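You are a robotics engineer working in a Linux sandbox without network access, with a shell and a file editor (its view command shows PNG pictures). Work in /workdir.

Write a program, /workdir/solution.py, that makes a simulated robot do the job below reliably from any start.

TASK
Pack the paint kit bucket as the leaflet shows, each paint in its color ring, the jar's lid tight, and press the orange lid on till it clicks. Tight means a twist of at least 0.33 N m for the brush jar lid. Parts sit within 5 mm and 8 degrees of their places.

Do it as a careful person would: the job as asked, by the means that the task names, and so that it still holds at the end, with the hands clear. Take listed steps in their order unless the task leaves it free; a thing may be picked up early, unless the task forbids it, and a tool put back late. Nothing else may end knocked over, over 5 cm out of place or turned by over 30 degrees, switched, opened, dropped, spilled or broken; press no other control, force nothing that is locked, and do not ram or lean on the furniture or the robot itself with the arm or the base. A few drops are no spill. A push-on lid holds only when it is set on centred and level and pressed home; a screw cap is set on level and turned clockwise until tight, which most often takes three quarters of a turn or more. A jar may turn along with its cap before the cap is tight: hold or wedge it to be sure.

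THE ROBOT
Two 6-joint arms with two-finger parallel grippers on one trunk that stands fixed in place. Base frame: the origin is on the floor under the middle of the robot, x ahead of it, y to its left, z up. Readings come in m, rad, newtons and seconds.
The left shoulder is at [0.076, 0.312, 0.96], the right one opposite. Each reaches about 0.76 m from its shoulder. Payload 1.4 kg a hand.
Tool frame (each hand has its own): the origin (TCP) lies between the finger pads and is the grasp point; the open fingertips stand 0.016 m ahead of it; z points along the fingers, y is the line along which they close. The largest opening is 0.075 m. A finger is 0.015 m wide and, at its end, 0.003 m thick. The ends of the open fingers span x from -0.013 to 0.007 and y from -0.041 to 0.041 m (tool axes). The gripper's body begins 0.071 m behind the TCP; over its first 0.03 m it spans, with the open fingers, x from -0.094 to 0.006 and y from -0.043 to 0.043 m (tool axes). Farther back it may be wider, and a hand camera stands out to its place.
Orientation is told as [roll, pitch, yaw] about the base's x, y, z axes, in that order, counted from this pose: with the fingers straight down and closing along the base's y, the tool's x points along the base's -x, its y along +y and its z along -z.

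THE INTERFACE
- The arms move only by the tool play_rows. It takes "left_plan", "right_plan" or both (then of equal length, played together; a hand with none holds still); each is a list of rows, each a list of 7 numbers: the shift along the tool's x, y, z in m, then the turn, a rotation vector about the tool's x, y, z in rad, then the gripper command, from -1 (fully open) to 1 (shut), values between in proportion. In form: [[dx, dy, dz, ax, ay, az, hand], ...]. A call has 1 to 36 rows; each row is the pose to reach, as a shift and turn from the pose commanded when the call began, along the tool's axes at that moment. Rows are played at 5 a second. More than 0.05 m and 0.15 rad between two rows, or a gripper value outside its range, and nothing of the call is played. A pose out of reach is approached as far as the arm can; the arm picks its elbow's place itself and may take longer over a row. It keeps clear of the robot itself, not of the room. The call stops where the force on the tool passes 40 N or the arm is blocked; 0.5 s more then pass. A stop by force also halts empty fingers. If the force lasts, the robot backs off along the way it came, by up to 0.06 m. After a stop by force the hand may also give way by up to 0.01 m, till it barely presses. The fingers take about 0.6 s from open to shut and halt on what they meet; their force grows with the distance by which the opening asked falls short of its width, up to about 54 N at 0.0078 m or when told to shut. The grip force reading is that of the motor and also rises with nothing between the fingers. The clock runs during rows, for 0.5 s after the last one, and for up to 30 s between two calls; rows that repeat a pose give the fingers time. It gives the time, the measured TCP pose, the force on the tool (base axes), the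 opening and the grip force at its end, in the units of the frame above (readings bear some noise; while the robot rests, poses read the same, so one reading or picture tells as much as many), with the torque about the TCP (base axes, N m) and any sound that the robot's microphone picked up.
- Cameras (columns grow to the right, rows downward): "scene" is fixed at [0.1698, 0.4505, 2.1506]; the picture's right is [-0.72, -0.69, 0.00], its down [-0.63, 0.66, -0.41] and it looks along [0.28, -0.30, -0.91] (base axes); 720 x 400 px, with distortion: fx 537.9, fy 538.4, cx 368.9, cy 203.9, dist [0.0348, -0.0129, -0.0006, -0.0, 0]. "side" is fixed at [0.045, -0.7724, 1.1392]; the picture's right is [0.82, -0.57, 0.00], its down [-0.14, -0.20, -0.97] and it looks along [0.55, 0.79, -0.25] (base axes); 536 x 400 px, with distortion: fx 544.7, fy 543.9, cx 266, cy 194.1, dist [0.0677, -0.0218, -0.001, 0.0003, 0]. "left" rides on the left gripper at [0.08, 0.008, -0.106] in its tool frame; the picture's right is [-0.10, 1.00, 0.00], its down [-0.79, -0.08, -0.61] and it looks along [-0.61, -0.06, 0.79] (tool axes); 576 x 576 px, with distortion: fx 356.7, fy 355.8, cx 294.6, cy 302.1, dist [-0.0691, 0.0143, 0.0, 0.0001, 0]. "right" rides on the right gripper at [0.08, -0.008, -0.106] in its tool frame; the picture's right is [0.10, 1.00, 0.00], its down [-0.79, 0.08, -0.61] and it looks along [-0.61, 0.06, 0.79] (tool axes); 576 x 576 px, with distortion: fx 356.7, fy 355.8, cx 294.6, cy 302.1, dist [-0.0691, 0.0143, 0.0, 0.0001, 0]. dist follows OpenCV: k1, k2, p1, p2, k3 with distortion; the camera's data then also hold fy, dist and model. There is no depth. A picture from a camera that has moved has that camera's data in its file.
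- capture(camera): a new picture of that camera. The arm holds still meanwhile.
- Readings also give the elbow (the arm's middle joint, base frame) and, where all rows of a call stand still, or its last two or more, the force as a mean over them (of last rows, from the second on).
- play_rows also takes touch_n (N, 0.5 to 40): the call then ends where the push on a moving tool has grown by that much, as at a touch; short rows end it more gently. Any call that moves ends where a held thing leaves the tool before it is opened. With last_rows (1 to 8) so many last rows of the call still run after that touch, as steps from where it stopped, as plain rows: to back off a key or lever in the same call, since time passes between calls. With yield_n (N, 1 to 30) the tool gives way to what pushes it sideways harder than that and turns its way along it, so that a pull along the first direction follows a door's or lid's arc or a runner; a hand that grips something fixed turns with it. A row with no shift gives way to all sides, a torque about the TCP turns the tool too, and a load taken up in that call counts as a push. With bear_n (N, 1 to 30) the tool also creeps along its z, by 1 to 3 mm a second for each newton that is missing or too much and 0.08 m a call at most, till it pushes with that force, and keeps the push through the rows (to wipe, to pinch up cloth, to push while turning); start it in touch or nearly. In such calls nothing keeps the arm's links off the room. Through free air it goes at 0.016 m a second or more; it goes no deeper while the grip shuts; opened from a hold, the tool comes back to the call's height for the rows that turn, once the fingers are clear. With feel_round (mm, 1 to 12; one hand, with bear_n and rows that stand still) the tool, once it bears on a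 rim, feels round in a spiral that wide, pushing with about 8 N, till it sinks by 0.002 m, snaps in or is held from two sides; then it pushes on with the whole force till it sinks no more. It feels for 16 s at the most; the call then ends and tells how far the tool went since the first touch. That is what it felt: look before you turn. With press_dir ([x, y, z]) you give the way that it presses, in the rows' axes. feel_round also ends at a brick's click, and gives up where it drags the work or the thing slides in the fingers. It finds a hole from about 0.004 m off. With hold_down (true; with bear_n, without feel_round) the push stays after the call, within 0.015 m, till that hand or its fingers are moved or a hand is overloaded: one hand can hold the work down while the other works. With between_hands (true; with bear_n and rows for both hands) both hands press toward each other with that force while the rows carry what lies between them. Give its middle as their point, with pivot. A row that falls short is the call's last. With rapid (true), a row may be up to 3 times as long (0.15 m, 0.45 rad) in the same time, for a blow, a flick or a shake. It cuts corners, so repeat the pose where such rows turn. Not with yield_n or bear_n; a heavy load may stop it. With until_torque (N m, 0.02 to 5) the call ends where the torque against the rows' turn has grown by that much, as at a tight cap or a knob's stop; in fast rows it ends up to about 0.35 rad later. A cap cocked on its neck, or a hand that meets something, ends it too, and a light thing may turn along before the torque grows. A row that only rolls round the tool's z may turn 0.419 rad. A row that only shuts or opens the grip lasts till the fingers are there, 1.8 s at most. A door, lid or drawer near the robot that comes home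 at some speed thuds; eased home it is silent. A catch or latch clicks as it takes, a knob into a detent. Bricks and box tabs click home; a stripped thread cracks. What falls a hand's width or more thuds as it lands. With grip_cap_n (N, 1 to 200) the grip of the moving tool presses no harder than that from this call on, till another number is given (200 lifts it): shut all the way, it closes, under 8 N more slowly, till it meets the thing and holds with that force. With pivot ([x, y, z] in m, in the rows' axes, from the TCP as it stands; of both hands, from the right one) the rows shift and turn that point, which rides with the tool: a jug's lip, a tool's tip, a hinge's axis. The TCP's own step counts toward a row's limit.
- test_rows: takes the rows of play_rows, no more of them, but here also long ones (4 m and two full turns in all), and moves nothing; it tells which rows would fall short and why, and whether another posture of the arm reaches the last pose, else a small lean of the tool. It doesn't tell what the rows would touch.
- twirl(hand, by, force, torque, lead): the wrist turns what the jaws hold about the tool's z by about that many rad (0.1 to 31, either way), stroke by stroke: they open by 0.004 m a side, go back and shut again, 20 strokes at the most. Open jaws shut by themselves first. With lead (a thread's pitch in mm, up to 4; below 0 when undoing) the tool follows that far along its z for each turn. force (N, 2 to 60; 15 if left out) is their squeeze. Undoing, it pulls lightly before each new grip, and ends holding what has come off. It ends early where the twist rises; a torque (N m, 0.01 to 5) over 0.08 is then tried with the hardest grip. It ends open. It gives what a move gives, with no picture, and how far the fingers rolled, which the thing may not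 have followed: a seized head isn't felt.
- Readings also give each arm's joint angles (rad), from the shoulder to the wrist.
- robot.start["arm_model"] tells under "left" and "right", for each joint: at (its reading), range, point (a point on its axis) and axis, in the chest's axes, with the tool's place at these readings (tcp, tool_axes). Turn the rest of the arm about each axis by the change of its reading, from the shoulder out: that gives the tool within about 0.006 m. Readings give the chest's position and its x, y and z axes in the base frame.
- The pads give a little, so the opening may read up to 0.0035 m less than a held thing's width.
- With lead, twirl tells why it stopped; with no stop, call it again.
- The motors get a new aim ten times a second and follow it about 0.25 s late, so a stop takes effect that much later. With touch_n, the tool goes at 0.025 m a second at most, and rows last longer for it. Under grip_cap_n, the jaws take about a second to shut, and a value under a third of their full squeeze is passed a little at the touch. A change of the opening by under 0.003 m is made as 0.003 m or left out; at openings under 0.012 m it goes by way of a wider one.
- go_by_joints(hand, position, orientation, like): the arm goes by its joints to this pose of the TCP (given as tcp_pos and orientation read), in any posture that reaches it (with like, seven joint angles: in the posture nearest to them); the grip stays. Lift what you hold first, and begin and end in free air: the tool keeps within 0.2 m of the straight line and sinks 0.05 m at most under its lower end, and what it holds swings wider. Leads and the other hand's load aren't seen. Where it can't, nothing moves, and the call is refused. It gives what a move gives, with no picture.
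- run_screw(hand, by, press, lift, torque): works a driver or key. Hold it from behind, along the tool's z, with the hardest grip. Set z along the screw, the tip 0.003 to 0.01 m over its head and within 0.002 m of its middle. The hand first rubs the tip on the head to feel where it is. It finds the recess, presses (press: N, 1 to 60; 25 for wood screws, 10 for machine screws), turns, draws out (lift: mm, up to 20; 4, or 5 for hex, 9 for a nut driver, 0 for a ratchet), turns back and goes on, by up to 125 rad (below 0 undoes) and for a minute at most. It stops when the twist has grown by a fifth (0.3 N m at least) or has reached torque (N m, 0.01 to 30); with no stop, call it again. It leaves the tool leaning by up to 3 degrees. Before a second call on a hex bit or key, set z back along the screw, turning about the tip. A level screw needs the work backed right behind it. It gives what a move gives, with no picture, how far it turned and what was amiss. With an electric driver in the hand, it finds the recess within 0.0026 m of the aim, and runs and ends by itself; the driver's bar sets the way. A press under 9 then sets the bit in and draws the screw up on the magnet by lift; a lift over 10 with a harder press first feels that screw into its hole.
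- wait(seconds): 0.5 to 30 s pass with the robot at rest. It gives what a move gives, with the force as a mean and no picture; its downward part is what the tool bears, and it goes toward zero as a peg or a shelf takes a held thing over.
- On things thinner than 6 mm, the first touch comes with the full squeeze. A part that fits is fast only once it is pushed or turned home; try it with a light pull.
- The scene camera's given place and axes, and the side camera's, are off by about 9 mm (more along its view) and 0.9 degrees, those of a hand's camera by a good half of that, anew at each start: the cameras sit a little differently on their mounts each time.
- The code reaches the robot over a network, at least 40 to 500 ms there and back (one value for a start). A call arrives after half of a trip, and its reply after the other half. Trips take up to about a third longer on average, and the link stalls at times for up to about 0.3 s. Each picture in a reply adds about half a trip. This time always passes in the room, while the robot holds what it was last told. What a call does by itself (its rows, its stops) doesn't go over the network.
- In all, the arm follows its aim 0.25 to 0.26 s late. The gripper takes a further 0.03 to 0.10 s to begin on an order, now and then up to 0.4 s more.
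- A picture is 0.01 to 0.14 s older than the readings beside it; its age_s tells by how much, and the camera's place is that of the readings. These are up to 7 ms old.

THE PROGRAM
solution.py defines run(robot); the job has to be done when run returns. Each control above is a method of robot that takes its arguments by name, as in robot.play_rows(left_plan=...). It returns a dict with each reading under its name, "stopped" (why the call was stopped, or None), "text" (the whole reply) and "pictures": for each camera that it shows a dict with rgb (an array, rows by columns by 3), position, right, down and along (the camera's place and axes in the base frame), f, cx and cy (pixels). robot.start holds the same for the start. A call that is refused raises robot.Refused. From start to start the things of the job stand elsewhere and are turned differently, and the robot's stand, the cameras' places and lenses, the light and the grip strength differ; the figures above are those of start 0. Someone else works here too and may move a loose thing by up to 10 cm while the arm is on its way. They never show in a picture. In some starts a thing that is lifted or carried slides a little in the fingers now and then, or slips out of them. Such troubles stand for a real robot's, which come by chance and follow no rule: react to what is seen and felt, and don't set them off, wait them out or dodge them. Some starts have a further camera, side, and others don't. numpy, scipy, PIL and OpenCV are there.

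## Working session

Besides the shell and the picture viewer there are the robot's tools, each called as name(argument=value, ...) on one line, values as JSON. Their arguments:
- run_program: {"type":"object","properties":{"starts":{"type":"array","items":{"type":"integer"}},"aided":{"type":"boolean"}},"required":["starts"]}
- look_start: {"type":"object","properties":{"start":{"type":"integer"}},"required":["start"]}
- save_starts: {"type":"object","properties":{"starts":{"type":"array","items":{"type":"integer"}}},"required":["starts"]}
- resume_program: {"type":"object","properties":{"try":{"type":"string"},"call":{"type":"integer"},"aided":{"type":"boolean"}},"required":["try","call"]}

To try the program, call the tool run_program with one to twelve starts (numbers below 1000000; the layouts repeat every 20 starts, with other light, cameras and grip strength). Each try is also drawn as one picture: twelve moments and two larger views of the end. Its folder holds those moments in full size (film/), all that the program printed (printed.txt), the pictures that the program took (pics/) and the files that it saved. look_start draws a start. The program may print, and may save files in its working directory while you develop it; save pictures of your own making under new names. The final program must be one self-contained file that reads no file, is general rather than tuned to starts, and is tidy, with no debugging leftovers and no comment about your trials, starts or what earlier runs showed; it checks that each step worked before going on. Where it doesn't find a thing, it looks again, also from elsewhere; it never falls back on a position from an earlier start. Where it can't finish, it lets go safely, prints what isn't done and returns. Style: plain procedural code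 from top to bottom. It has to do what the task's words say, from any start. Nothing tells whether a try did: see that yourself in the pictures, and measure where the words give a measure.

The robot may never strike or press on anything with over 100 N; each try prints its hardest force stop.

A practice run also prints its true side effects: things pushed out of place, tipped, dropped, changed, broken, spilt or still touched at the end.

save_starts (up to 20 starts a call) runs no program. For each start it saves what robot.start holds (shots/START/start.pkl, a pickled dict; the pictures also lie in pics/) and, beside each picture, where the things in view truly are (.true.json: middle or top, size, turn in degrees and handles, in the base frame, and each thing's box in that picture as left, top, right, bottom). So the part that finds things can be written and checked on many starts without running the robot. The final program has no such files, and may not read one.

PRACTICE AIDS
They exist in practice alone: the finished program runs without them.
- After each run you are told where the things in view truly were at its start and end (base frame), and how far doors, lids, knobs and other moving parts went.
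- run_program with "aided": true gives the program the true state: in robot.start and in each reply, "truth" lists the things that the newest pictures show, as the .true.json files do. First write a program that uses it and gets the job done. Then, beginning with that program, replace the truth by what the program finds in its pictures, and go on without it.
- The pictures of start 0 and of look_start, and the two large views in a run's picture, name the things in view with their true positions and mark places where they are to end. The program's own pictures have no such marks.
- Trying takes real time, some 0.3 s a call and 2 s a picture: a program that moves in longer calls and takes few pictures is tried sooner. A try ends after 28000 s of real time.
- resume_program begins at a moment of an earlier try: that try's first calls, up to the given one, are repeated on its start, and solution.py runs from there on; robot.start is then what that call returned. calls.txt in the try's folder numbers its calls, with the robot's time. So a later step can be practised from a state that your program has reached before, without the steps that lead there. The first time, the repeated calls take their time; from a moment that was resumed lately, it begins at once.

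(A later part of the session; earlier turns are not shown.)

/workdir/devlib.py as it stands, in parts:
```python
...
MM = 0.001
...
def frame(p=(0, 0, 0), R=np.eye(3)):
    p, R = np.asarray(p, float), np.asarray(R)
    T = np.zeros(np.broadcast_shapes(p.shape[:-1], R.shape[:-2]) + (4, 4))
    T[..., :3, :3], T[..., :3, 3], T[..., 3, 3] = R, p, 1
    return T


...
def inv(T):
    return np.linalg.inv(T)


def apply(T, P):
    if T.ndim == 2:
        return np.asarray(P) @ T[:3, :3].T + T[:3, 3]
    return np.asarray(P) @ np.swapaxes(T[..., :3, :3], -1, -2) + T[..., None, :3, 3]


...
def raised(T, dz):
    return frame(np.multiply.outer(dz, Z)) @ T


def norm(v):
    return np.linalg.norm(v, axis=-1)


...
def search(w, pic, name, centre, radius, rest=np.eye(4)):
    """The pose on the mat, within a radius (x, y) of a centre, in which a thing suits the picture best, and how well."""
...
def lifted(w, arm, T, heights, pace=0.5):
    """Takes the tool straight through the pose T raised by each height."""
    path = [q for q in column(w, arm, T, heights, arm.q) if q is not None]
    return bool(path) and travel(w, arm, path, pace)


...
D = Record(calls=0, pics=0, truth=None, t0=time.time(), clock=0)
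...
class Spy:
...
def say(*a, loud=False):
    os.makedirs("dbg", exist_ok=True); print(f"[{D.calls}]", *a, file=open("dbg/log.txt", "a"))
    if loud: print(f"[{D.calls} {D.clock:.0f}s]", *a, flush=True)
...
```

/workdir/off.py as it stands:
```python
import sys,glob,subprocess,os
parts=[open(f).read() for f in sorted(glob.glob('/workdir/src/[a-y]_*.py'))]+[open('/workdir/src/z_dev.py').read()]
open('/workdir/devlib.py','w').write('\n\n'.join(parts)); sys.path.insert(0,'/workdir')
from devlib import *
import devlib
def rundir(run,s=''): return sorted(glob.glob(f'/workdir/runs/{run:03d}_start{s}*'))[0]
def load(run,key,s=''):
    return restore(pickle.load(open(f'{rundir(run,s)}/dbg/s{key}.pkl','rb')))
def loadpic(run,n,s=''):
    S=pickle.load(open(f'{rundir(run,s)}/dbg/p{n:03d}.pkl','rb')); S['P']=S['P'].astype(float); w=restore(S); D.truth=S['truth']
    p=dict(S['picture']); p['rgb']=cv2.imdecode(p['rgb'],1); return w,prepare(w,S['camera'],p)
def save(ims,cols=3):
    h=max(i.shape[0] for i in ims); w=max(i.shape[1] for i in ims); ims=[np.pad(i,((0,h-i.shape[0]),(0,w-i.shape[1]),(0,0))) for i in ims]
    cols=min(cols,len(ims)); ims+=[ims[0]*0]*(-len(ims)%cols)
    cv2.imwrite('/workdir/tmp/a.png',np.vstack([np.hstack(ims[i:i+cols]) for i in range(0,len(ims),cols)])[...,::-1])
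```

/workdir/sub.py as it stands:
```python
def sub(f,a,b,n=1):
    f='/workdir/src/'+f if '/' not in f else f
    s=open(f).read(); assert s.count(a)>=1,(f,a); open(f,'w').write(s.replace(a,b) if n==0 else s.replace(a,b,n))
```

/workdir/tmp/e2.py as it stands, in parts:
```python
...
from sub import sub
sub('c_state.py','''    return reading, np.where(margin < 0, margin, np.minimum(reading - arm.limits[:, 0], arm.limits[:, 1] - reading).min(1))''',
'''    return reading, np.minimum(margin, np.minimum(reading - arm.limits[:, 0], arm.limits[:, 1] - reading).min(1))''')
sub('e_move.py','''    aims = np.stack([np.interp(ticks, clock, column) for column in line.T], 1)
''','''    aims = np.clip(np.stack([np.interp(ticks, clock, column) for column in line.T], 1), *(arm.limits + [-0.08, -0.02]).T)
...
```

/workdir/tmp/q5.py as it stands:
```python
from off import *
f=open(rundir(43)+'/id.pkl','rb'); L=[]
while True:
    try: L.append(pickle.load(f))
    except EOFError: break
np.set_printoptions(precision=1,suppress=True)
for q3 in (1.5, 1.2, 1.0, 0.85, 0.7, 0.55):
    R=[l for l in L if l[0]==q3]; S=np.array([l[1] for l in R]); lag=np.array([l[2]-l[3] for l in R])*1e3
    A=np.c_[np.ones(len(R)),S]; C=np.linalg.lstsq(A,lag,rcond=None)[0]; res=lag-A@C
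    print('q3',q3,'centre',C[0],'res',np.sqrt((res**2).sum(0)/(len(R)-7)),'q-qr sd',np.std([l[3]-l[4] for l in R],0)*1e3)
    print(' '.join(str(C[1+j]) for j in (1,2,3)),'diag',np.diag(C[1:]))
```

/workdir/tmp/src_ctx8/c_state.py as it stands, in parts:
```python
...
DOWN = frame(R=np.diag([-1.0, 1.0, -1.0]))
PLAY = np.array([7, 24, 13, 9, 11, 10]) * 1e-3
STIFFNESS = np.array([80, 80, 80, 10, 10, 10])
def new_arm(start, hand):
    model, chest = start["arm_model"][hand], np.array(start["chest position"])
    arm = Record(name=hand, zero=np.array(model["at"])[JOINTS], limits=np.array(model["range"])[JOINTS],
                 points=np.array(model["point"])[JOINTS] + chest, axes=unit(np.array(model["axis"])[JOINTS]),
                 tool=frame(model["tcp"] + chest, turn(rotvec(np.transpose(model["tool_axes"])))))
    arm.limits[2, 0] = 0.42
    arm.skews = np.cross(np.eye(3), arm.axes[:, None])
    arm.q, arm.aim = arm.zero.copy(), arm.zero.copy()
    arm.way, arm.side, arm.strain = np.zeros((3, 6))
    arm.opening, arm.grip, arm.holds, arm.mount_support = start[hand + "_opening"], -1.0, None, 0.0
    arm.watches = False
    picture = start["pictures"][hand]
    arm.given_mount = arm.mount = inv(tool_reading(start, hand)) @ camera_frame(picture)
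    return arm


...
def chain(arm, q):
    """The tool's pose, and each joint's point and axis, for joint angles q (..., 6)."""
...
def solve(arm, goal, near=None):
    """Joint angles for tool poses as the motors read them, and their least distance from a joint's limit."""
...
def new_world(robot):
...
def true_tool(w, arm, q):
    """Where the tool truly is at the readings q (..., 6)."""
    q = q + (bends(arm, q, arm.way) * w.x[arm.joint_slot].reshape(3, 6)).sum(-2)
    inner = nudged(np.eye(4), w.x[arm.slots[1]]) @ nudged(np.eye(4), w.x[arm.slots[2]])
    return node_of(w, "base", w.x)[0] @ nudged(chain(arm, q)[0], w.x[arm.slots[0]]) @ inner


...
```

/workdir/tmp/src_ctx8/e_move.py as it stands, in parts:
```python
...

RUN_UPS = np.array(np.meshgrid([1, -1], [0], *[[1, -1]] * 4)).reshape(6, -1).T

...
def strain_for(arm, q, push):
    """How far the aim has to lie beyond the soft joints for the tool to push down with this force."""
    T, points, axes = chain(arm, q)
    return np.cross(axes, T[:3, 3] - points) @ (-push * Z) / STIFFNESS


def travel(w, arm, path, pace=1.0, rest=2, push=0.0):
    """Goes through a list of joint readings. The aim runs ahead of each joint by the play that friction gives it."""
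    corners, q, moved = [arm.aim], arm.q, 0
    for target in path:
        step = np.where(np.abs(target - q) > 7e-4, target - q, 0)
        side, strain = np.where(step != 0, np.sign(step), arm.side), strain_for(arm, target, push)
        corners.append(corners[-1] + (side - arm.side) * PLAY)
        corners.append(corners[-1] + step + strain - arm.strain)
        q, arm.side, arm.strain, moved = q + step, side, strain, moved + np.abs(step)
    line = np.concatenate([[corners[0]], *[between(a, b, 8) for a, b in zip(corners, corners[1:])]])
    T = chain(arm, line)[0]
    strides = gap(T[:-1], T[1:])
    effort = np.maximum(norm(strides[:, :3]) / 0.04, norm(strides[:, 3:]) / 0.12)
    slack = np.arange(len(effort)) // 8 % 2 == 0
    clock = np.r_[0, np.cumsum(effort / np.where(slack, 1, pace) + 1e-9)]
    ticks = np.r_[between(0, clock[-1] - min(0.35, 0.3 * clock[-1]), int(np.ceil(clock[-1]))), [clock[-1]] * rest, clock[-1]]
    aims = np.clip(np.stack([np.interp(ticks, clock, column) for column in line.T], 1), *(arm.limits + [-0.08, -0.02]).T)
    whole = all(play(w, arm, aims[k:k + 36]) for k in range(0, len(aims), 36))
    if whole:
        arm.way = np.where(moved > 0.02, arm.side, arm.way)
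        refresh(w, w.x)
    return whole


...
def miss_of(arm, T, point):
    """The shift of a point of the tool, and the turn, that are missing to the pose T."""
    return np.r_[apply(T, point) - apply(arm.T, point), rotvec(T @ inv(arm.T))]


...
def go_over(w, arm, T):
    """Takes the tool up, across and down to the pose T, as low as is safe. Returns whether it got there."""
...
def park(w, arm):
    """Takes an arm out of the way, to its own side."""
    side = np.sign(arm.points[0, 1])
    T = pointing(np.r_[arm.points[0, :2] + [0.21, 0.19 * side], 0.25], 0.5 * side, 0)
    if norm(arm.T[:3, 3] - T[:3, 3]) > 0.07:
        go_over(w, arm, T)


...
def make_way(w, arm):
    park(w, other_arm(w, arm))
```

```bash
cd /workdir && cat >> tmp/q5.py <<'E'
print()
for q3 in (1.0,0.7,0.55):
    R=[l for l in L if l[0]==q3]
    for i in range(8):
        print(q3,R[i][1][1:4],*[((l[2]-l[3])*1e3-l[1]*[8,23,14,15,12,11])[1:4].round() for l in R[i::8]], *[l[1][[0,4,5]] for l in R[i::8]])
E
./r tmp/q5.py | tail -24
```

```text
1.0 [1 1 1] [-5.  3. -4.] [-2. -1. -2.] [-3. -3. -5.] [ 1  1 -1] [-1  1 -1] [ 1 -1  1]
1.0 [-1  1  1] [-5.  0. -1.] [-11.   7.  -4.] [-4. -3. -0.] [-1 -1 -1] [-1 -1 -1] [-1 -1 -1]
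1.0 [ 1 -1  1] [-4.  2. -2.] [-4.  1. -3.] [ 1. -9.  0.] [ 1  1 -1] [ 1  1 -1] [ 1 -1  1]
1.0 [-1 -1  1] [-3. -2. -2.] [-14.  14. -12.] [-9.  6. -6.] [ 1 -1  1] [-1 -1  1] [ 1 -1  1]
1.0 [ 1  1 -1] [-4. -6.  4.] [-1. -7.  6.] [ 1. -2. -3.] [1 1 1] [-1 -1 -1] [-1 -1  1]
1.0 [-1  1 -1] [-8.  4. -3.] [-5. -4.  3.] [-10.   9.  -5.] [-1  1  1] [-1 -1  1] [-1 -1  1]
1.0 [ 1 -1 -1] [-8.  6. -9.] [-4.  4. -5.] [-9. 13. -6.] [-1  1  1] [-1 -1  1] [1 1 1]
1.0 [-1 -1 -1] [-3. -3. -2.] [-7. -0. -3.] [-9. 18. -6.] [-1 -1 -1] [ 1 -1  1] [-1  1 -1]
0.7 [1 1 1] [-16.  17. -15.] [  0. -16.  -3.] [-5.  2. -3.] [ 1 -1  1] [ 1 -1 -1] [-1 -1  1]
0.7 [-1  1  1] [-4. -5. -4.] [  0. -14.   5.] [ -3. -10.   5.] [ 1 -1 -1] [-1  1  1] [-1  1  1]
0.7 [ 1 -1  1] [ 1. -7.  6.] [-2. -0. -1.] [ 1. -9.  4.] [-1  1  1] [ 1 -1 -1] [ 1 -1 -1]
0.7 [-1 -1  1] [-10.  11.  -8.] [ 2. 14. -7.] [-1.  3. -3.] [ 1 -1  1] [ 1 -1  1] [-1  1  1]
0.7 [ 1  1 -1] [ -0. -15.   9.] [-1.  1.  0.] [-5. -5. -0.] [-1  1 -1] [-1 -1 -1] [-1 -1  1]
0.7 [-1  1 -1] [-4. -7.  1.] [-18.  19. -14.] [-23.  30. -21.] [1 1 1] [ 1 -1  1] [-1  1 -1]
0.7 [ 1 -1 -1] [-21.  36. -18.] [ -7.   8. -12.] [-12.  17.  -9.] [-1  1 -1] [ 1 -1 -1] [-1 -1 -1]
0.7 [-1 -1 -1] [-7. 11. -7.] [ 2. -8.  6.] [-5. 25. -6.] [ 1  1 -1] [-1  1 -1] [ 1  1 -1]
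0.55 [1 1 1] [-21.  11. -17.] [  2. -25.  -1.] [-8. -9. -5.] [ 1  1 -1] [ 1 -1  1] [-1 -1  1]
0.55 [-1  1  1] [-4. -7. -3.] [-8. -3. -3.] [-5. -6. -3.] [ 1 -1  1] [1 1 1] [ 1 -1 -1]
0.55 [ 1 -1  1] [-3.  6. -7.] [-18.  37. -14.] [ 1. -4. -1.] [1 1 1] [-1  1  1] [-1 -1 -1]
0.55 [-1 -1  1] [ 0. -4.  1.] [-4. 20. -4.] [ -1.  16. -17.] [-1 -1 -1] [-1  1  1] [1 1 1]
0.55 [ 1  1 -1] [  6. -26.  10.] [-21.  31. -19.] [ -6. -18.  14.] [ 1  1 -1] [ 1 -1  1] [-1  1 -1]
0.55 [-1  1 -1] [-5. -7. -2.] [-7.  4. -4.] [ -3. -10.   3.] [ 1 -1 -1] [-1 -1 -1] [ 1 -1 -1]
0.55 [ 1 -1 -1] [-3.  1.  6.] [-31.  57.  -7.] [ -3.   5. -10.] [ 1 -1 -1] [ 1 -1  1] [-1  1 -1]
0.55 [-1 -1 -1] [-14.  21. -13.] [11. -4. 12.] [20. 21.  9.] [-1  1  1] [-1  1  1] [-1  1 -1]
```

```bash
cd /workdir && python - <<'E'
from sub import sub
sub('c_state.py','PLAY = np.array([7, 24, 13, 9, 11, 10]) * 1e-3','PLAY = np.array([7, 23, 15, 13, 12, 11]) * 1e-3')
sub('c_state.py','arm.limits[2, 0] = 0.42','arm.limits[2, 0] = 0.35')
sub('e_move.py','''    """Goes through a list of joint readings. The aim runs ahead of each joint by the play that friction gives it."""
    corners, q, moved = [arm.aim], arm.q, 0
    for target in path:
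        step = np.where(np.abs(target - q) > 7e-4, target - q, 0)
        side, strain = np.where(step != 0, np.sign(step), arm.side), strain_for(arm, target, push)
''','''    """Goes through a list of joint readings. The aim runs ahead of each moving joint by the play that friction gives it."""
    corners, q, moved = [arm.aim], arm.q, 0
    arm.side = np.where(SHOULDER, np.clip((arm.aim - arm.q - arm.strain) / PLAY, -1, 1), arm.side)
    for target in path:
        step = np.where(np.abs(target - q) > 7e-4, target - q, 0)
        side, strain = np.sign(step), strain_for(arm, target, push)
''')
sub('e_move.py','RUN_UPS = ','SHOULDER, ELBOW = np.eye(6)[1:3]\nRUN_UPS = ')
sub('e_move.py','arm.way = np.where(moved > 0.02, arm.side, arm.way)','arm.way = np.where((moved > 0.02) & (arm.side != 0), arm.side, arm.way)')
E
cat > tmp/x_desc.py <<'E'
SIGNS = np.array(np.meshgrid(*[[1, -1]] * 6)).reshape(6, -1).T
def bob(w, arm, T, point, use, wz=1.0, rot=0.08):
    miss = miss_of(arm, T, point)
    tool, points, axes = chain(arm, arm.q)
    J = np.c_[np.cross(axes, apply(tool, point) - points), axes]
    slant = J[1, :3] / J[1, 2]
    S = np.diag([1, 1, wz, rot, rot, rot]); S[:2, 2] = -slant[:2] * (wz < 1)
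    Jw = (J @ S.T) * use[:, None]
    steer = np.linalg.solve(Jw @ Jw.T + 0.008 ** 2 * np.eye(6), Jw @ S)
    target, sinking = arm.q + steer @ miss, (-0.012 * steer[:, 2] if use[2] else 0.02 * SHOULDER * use)
    runs = np.where(np.abs(sinking) > 0.015, sinking, 0.015 * SIGNS) * use
    run = runs[(norm((runs - sinking) @ J[:, :3]) + 0.5 * MM * (np.sign(runs) != arm.side).sum(1) + 9 * np.maximum(runs @ J[:, 2], 0)).argmin()]
    target = target - use * (np.sign(run) - arm.way) * w.x[arm.joint_slot[12:]]
    travel(w, arm, [target - run, target], 0.15)
    m = miss_of(arm, T, point)
    return np.r_[(m[:3] - slant * m[2])[:2], m[2], m[3:]]
def run(robot):
    w = new_world(Spy(robot)); rng = np.random.default_rng(3); out = []
    for hand, arm in w.arms.items(): park(w, arm)
    rms = lambda L: np.sqrt(np.mean([norm(x) ** 2 for x in L]) * 1e6)
    for name, hand, q, foot in (("tray", "right", [0.67, 0.5, 1.5, 0.64, 1.95, 0.53], 0.024), ("yellow", "left", [0.68, 0.98, 0.92, 1.18, 1.42, 1.69], 0.074),
                          ("purple", "left", [0.68, 1.05, 0.71, 0.98, 1.5, -0.16], 0.074)):
        arm = w.arms[hand]; make_way(w, arm); T0 = raised(true_tool(w, arm, np.array(q)), 0.04 if foot > 0.05 else 0.02)
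        if foot > 0.05: T0 = frame([-0.012, 0.009, 0]) @ T0
        point = apply(inv(T0), T0[:3, 3] - foot * Z)
        for v, (use, wz) in enumerate((([1, 0, 1, 1, 1, 1], 1), ([1, 1, 0, 1, 1, 1], 1), ([1, 0, 0, 1, 1, 1], 0.05), ([0, 0, 0, 1, 1, 1], 0.05))):
            R = []
            for i in range(21):
                if i % 7 == 0: go_over(w, arm, raised(T0, 0.02)); lifted(w, arm, T0, [0.01, 0]); T1 = arm.T
                T = frame(np.r_[rng.uniform(-2, 2, 2), 0] * MM) @ T1
                R.append(bob(w, arm, T, point, np.array(use, float), wz)); say(name, v, R[-1] * 1e3)
            R = np.array(R); say(name, f"q3 {arm.q[2]:.2f}", use, "xy %.2f med %.2f z %.1f rot %.1f" % (rms(R[:, :2]), np.median(norm(R[:, :2])) * 1e3, rms(R[:, 2:3]), rms(R[:, 3:])), loud=True)
        lifted(w, arm, arm.T, [0.03, 0.06])
    say("real", time.time() - D.t0, loud=True)
E
python build.py dev tmp/x_desc.py
```

```text
(no output)
```

run_program(starts=[13,15], aided=true)

```text
start 13: the program ran to its end; ended at 739 s after 329 calls; force stops 0; side effects: none; picture: runs/044_start13/film.png
truly, at the start (base frame, m): paint caddy middle [0.505, -0.29, 0.791], turned -90.0 degrees; travel paint middle [0.455, 0.253, 0.79], turned -16.0 degrees; travel paint middle [0.525, 0.385, 0.79], turned 95.0 degrees; travel paint middle [0.455, 0.385, 0.79], turned -90.0 degrees; travel paint middle [0.525, 0.253, 0.79], turned 169.0 degrees; travel paint middle [0.455, 0.187, 0.79], turned 21.0 degrees; travel paint middle [0.455, 0.319, 0.79], turned -53.0 degrees; varnish bottle middle [0.525, 0.319, 0.79], turned -10.0 degrees; brush jar middle [0.525, 0.187, 0.787], turned -90.0 degrees; brush tray middle [0.68, -0.295, 0.766], turned -90.0 degrees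; short foam brush middle [0.445, -0.01, 0.757], turned -90.0 degrees; sponge dauber middle [0.45, -0.14, 0.764], turned -90.0 degrees; short foam brush middle [0.5, -0.01, 0.757], turned -90.0 degrees; sponge dauber middle [0.515, -0.14, 0.764], turned -90.0 degrees; brush jar lid middle [0.455, 0.13, 0.757], turned -90.0 degrees; paint kit lid middle [0.665, 0.285, 0.768], turned -90.0 degrees
truly, at the end (base frame, m): paint caddy middle [0.505, -0.29, 0.791], turned -90.0 degrees; travel paint middle [0.455, 0.253, 0.79], turned -16.0 degrees; travel paint middle [0.525, 0.385, 0.79], turned 95.0 degrees; travel paint middle [0.455, 0.385, 0.79], turned -90.0 degrees; travel paint middle [0.525, 0.253, 0.79], turned 169.0 degrees; travel paint middle [0.455, 0.187, 0.79], turned 21.0 degrees; travel paint middle [0.455, 0.319, 0.79], turned -53.0 degrees; varnish bottle middle [0.525, 0.319, 0.79], turned -10.0 degrees; brush jar middle [0.525, 0.187, 0.787], turned -90.0 degrees; brush tray middle [0.68, -0.295, 0.766], turned -90.0 degrees; short foam brush middle [0.445, -0.01, 0.757], turned -90.0 degrees; sponge dauber middle [0.45, -0.14, 0.764], turned -90.0 degrees; short foam brush middle [0.5, -0.01, 0.757], turned -90.0 degrees; sponge dauber middle [0.515, -0.14, 0.764], turned -90.0 degrees; brush jar lid middle [0.455, 0.13, 0.757], turned -90.0 degrees; paint kit lid middle [0.665, 0.285, 0.768], turned -90.0 degrees
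[28 68s] tray q3 1.44 [1, 0, 1, 1, 1, 1] xy 1.00 med 0.59 z 1.3 rot 6.3
[55 128s] tray q3 1.43 [1, 1, 0, 1, 1, 1] xy 1.24 med 1.14 z 2.9 rot 8.5
[82 185s] tray q3 1.44 [1, 0, 0, 1, 1, 1] xy 1.38 med 1.20 z 0.7 rot 8.3
[109 239s] tray q3 1.45 [0, 0, 0, 1, 1, 1] xy 1.78 med 1.38 z 0.7 rot 9.3
[138 310s] yellow q3 0.96 [1, 0, 1, 1, 1, 1] xy 1.60 med 1.34 z 2.0 rot 7.8
[165 373s] yellow q3 0.95 [1, 1, 0, 1, 1, 1] xy 1.99 med 1.31 z 1.3 rot 7.1
[192 435s] yellow q3 0.95 [1, 0, 0, 1, 1, 1] xy 2.13 med 1.56 z 2.5 rot 9.6
[219 492s] yellow q3 0.93 [0, 0, 0, 1, 1, 1] xy 2.44 med 2.16 z 1.9 rot 11.9
[247 560s] purple q3 0.73 [1, 0, 1, 1, 1, 1] xy 1.55 med 1.00 z 5.0 rot 11.5
[274 622s] purple q3 0.74 [1, 1, 0, 1, 1, 1] xy 2.25 med 1.49 z 3.1 rot 9.7
[301 682s] purple q3 0.74 [1, 0, 0, 1, 1, 1] xy 2.08 med 1.50 z 3.0 rot 8.1
[328 737s] purple q3 0.74 [0, 0, 0, 1, 1, 1] xy 2.31 med 1.69 z 2.9 rot 9.6
[329 739s] real 347.0744752883911

start 15: the program ran to its end; ended at 721 s after 329 calls; force stops 0; side effects: none; picture: runs/044_start15/film.png
truly, at the start (base frame, m): paint caddy middle [0.505, -0.29, 0.791], turned -90.0 degrees; travel paint middle [0.455, 0.253, 0.79], turned -16.0 degrees; travel paint middle [0.525, 0.385, 0.79], turned 95.0 degrees; travel paint middle [0.455, 0.385, 0.79], turned -90.0 degrees; travel paint middle [0.525, 0.253, 0.79], turned 169.0 degrees; travel paint middle [0.455, 0.187, 0.79], turned 21.0 degrees; travel paint middle [0.455, 0.319, 0.79], turned -53.0 degrees; varnish bottle middle [0.525, 0.319, 0.79], turned -10.0 degrees; brush jar middle [0.525, 0.187, 0.787], turned -90.0 degrees; brush tray middle [0.68, -0.295, 0.766], turned -90.0 degrees; short foam brush middle [0.445, -0.01, 0.757], turned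 -90.0 degrees; sponge dauber middle [0.45, -0.14, 0.764], turned -90.0 degrees; short foam brush middle [0.5, -0.01, 0.757], turned -90.0 degrees; sponge dauber middle [0.515, -0.14, 0.764], turned -90.0 degrees; brush jar lid middle [0.455, 0.13, 0.757], turned -90.0 degrees; paint kit lid middle [0.665, 0.285, 0.768], turned -90.0 degrees
truly, at the end (base frame, m): paint caddy middle [0.505, -0.29, 0.791], turned -90.0 degrees; travel paint middle [0.455, 0.253, 0.79], turned -16.0 degrees; travel paint middle [0.525, 0.385, 0.79], turned 95.0 degrees; travel paint middle [0.455, 0.385, 0.79], turned -90.0 degrees; travel paint middle [0.525, 0.253, 0.79], turned 169.0 degrees; travel paint middle [0.455, 0.187, 0.79], turned 21.0 degrees; travel paint middle [0.455, 0.319, 0.79], turned -53.0 degrees; varnish bottle middle [0.525, 0.319, 0.79], turned -10.0 degrees; brush jar middle [0.525, 0.187, 0.787], turned -90.0 degrees; brush tray middle [0.68, -0.295, 0.766], turned -90.0 degrees; short foam brush middle [0.445, -0.01, 0.757], turned -90.0 degrees; sponge dauber middle [0.45, -0.14, 0.764], turned -90.0 degrees; short foam brush middle [0.5, -0.01, 0.757], turned -90.0 degrees; sponge dauber middle [0.515, -0.14, 0.764], turned -90.0 degrees; brush jar lid middle [0.455, 0.13, 0.757], turned -90.0 degrees; paint kit lid middle [0.665, 0.285, 0.768], turned -90.0 degrees
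[28 67s] tray q3 1.45 [1, 0, 1, 1, 1, 1] xy 1.16 med 1.10 z 1.8 rot 6.4
[55 125s] tray q3 1.44 [1, 1, 0, 1, 1, 1] xy 1.43 med 1.18 z 2.5 rot 8.3
[82 181s] tray q3 1.42 [1, 0, 0, 1, 1, 1] xy 1.76 med 1.17 z 0.5 rot 7.2
[109 233s] tray q3 1.44 [0, 0, 0, 1, 1, 1] xy 1.40 med 1.23 z 0.4 rot 8.3
[138 304s] yellow q3 0.97 [1, 0, 1, 1, 1, 1] xy 1.09 med 1.07 z 2.4 rot 6.1
[165 364s] yellow q3 0.94 [1, 1, 0, 1, 1, 1] xy 2.46 med 2.12 z 2.1 rot 10.5
[192 425s] yellow q3 0.95 [1, 0, 0, 1, 1, 1] xy 2.22 med 1.94 z 0.4 rot 7.0
[219 480s] yellow q3 0.95 [0, 0, 0, 1, 1, 1] xy 1.46 med 1.39 z 1.8 rot 8.8
[247 546s] purple q3 0.73 [1, 0, 1, 1, 1, 1] xy 1.06 med 0.91 z 3.1 rot 7.5
[274 606s] purple q3 0.74 [1, 1, 0, 1, 1, 1] xy 1.84 med 1.60 z 2.9 rot 9.5
[301 665s] purple q3 0.69 [1, 0, 0, 1, 1, 1] xy 2.67 med 2.40 z 3.6 rot 10.3
[328 719s] purple q3 0.74 [0, 0, 0, 1, 1, 1] xy 1.78 med 1.21 z 3.5 rot 10.8
[329 721s] real 338.9991626739502
```

```bash
cd /workdir && cat > tmp/q6.py <<'E'
import re,glob,collections,sys,numpy as np
G=collections.defaultdict(list)
for d in [d for r in sys.argv[1:] for d in sorted(glob.glob(f'/workdir/runs/{r}_*'))]:
    name=par=None
    for l in open(d+'/dbg/log.txt'):
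        m=re.search(r'\] set (.*) w [\d.]+ on (\w+)',l)
        if m: name,par=m.groups()
        if 'pack lid' in l: name,par='lid','bucket'
        m=re.match(r'\[(\d+)\] +lower (\w+) from \[(.*)\] to \[(.*)\] drop (\d+) Fz (\S+)->(\S+)',l)
        if m:
            k=('mat' if par=='None' else name.split()[0]); k='paint' if k in('yellow','orange','red','purple','blue','green') else k
            G[k].append((m.group(2)=='True',np.array(m.group(3).split(),float),np.array(m.group(4).split(),float),float(m.group(5)),float(m.group(7))))
for k,v in G.items():
    ok=[x for x in v if x[0]]; h=np.array([x[2][2]-x[3] for x in ok]); lat=np.array([np.hypot(*x[2][:2]) for x in ok]); F=np.array([x[4] for x in ok])
    print(f'{k:8s} ok {len(ok)}/{len(v)} h-drop {h.min():.1f} {np.median(h):.1f} {h.max():.1f} lat {np.median(lat):.1f} {np.sort(lat)[-3:].round(1)} Fz {np.median(F):.1f} {F.max():.1f} drops',dict(collections.Counter(int(x[3]) for x in ok)))
E
python tmp/q6.py 040
```

```text
mat      ok 51/51 h-drop -1.4 1.0 4.6 lat 1.7 [ 4.   6.1 10.5] Fz 3.9 8.7 drops {0: 51}
caddy    ok 8/8 h-drop -1.8 0.0 6.7 lat 1.5 [1.7 1.7 3.8] Fz 1.3 3.3 drops {0: 6, 4: 1, 8: 1}
jar      ok 16/17 h-drop -6.1 -3.2 1.9 lat 0.9 [1.7 1.9 2.2] Fz 1.0 1.8 drops {12: 15, 6: 1}
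cap      ok 8/21 h-drop 0.1 1.0 1.9 lat 1.3 [1.7 2.5 3.7] Fz 4.8 6.5 drops {0: 8}
varnish  ok 8/11 h-drop -2.4 -0.8 1.8 lat 0.8 [1.2 1.2 1.2] Fz 0.8 2.0 drops {12: 2, 6: 6}
paint    ok 47/73 h-drop -11.4 -2.7 7.9 lat 1.0 [1.8 1.9 9.2] Fz 0.7 12.5 drops {12: 42, 0: 1, 6: 4}
tray     ok 7/36 h-drop 0.4 0.8 1.7 lat 1.1 [1.4 1.6 2.5] Fz 2.9 4.1 drops {0: 7}
brush    ok 14/14 h-drop -0.3 1.6 2.2 lat 1.4 [1.7 1.8 1.8] Fz 5.5 9.4 drops {0: 14}
dauber   ok 14/14 h-drop -1.9 0.6 1.3 lat 1.0 [1.6 1.7 2.9] Fz 2.4 9.3 drops {0: 14}
lid      ok 7/9 h-drop 1.0 1.8 3.2 lat 2.5 [2.6 3.2 3.9] Fz 1.6 5.9 drops {0: 7}
```

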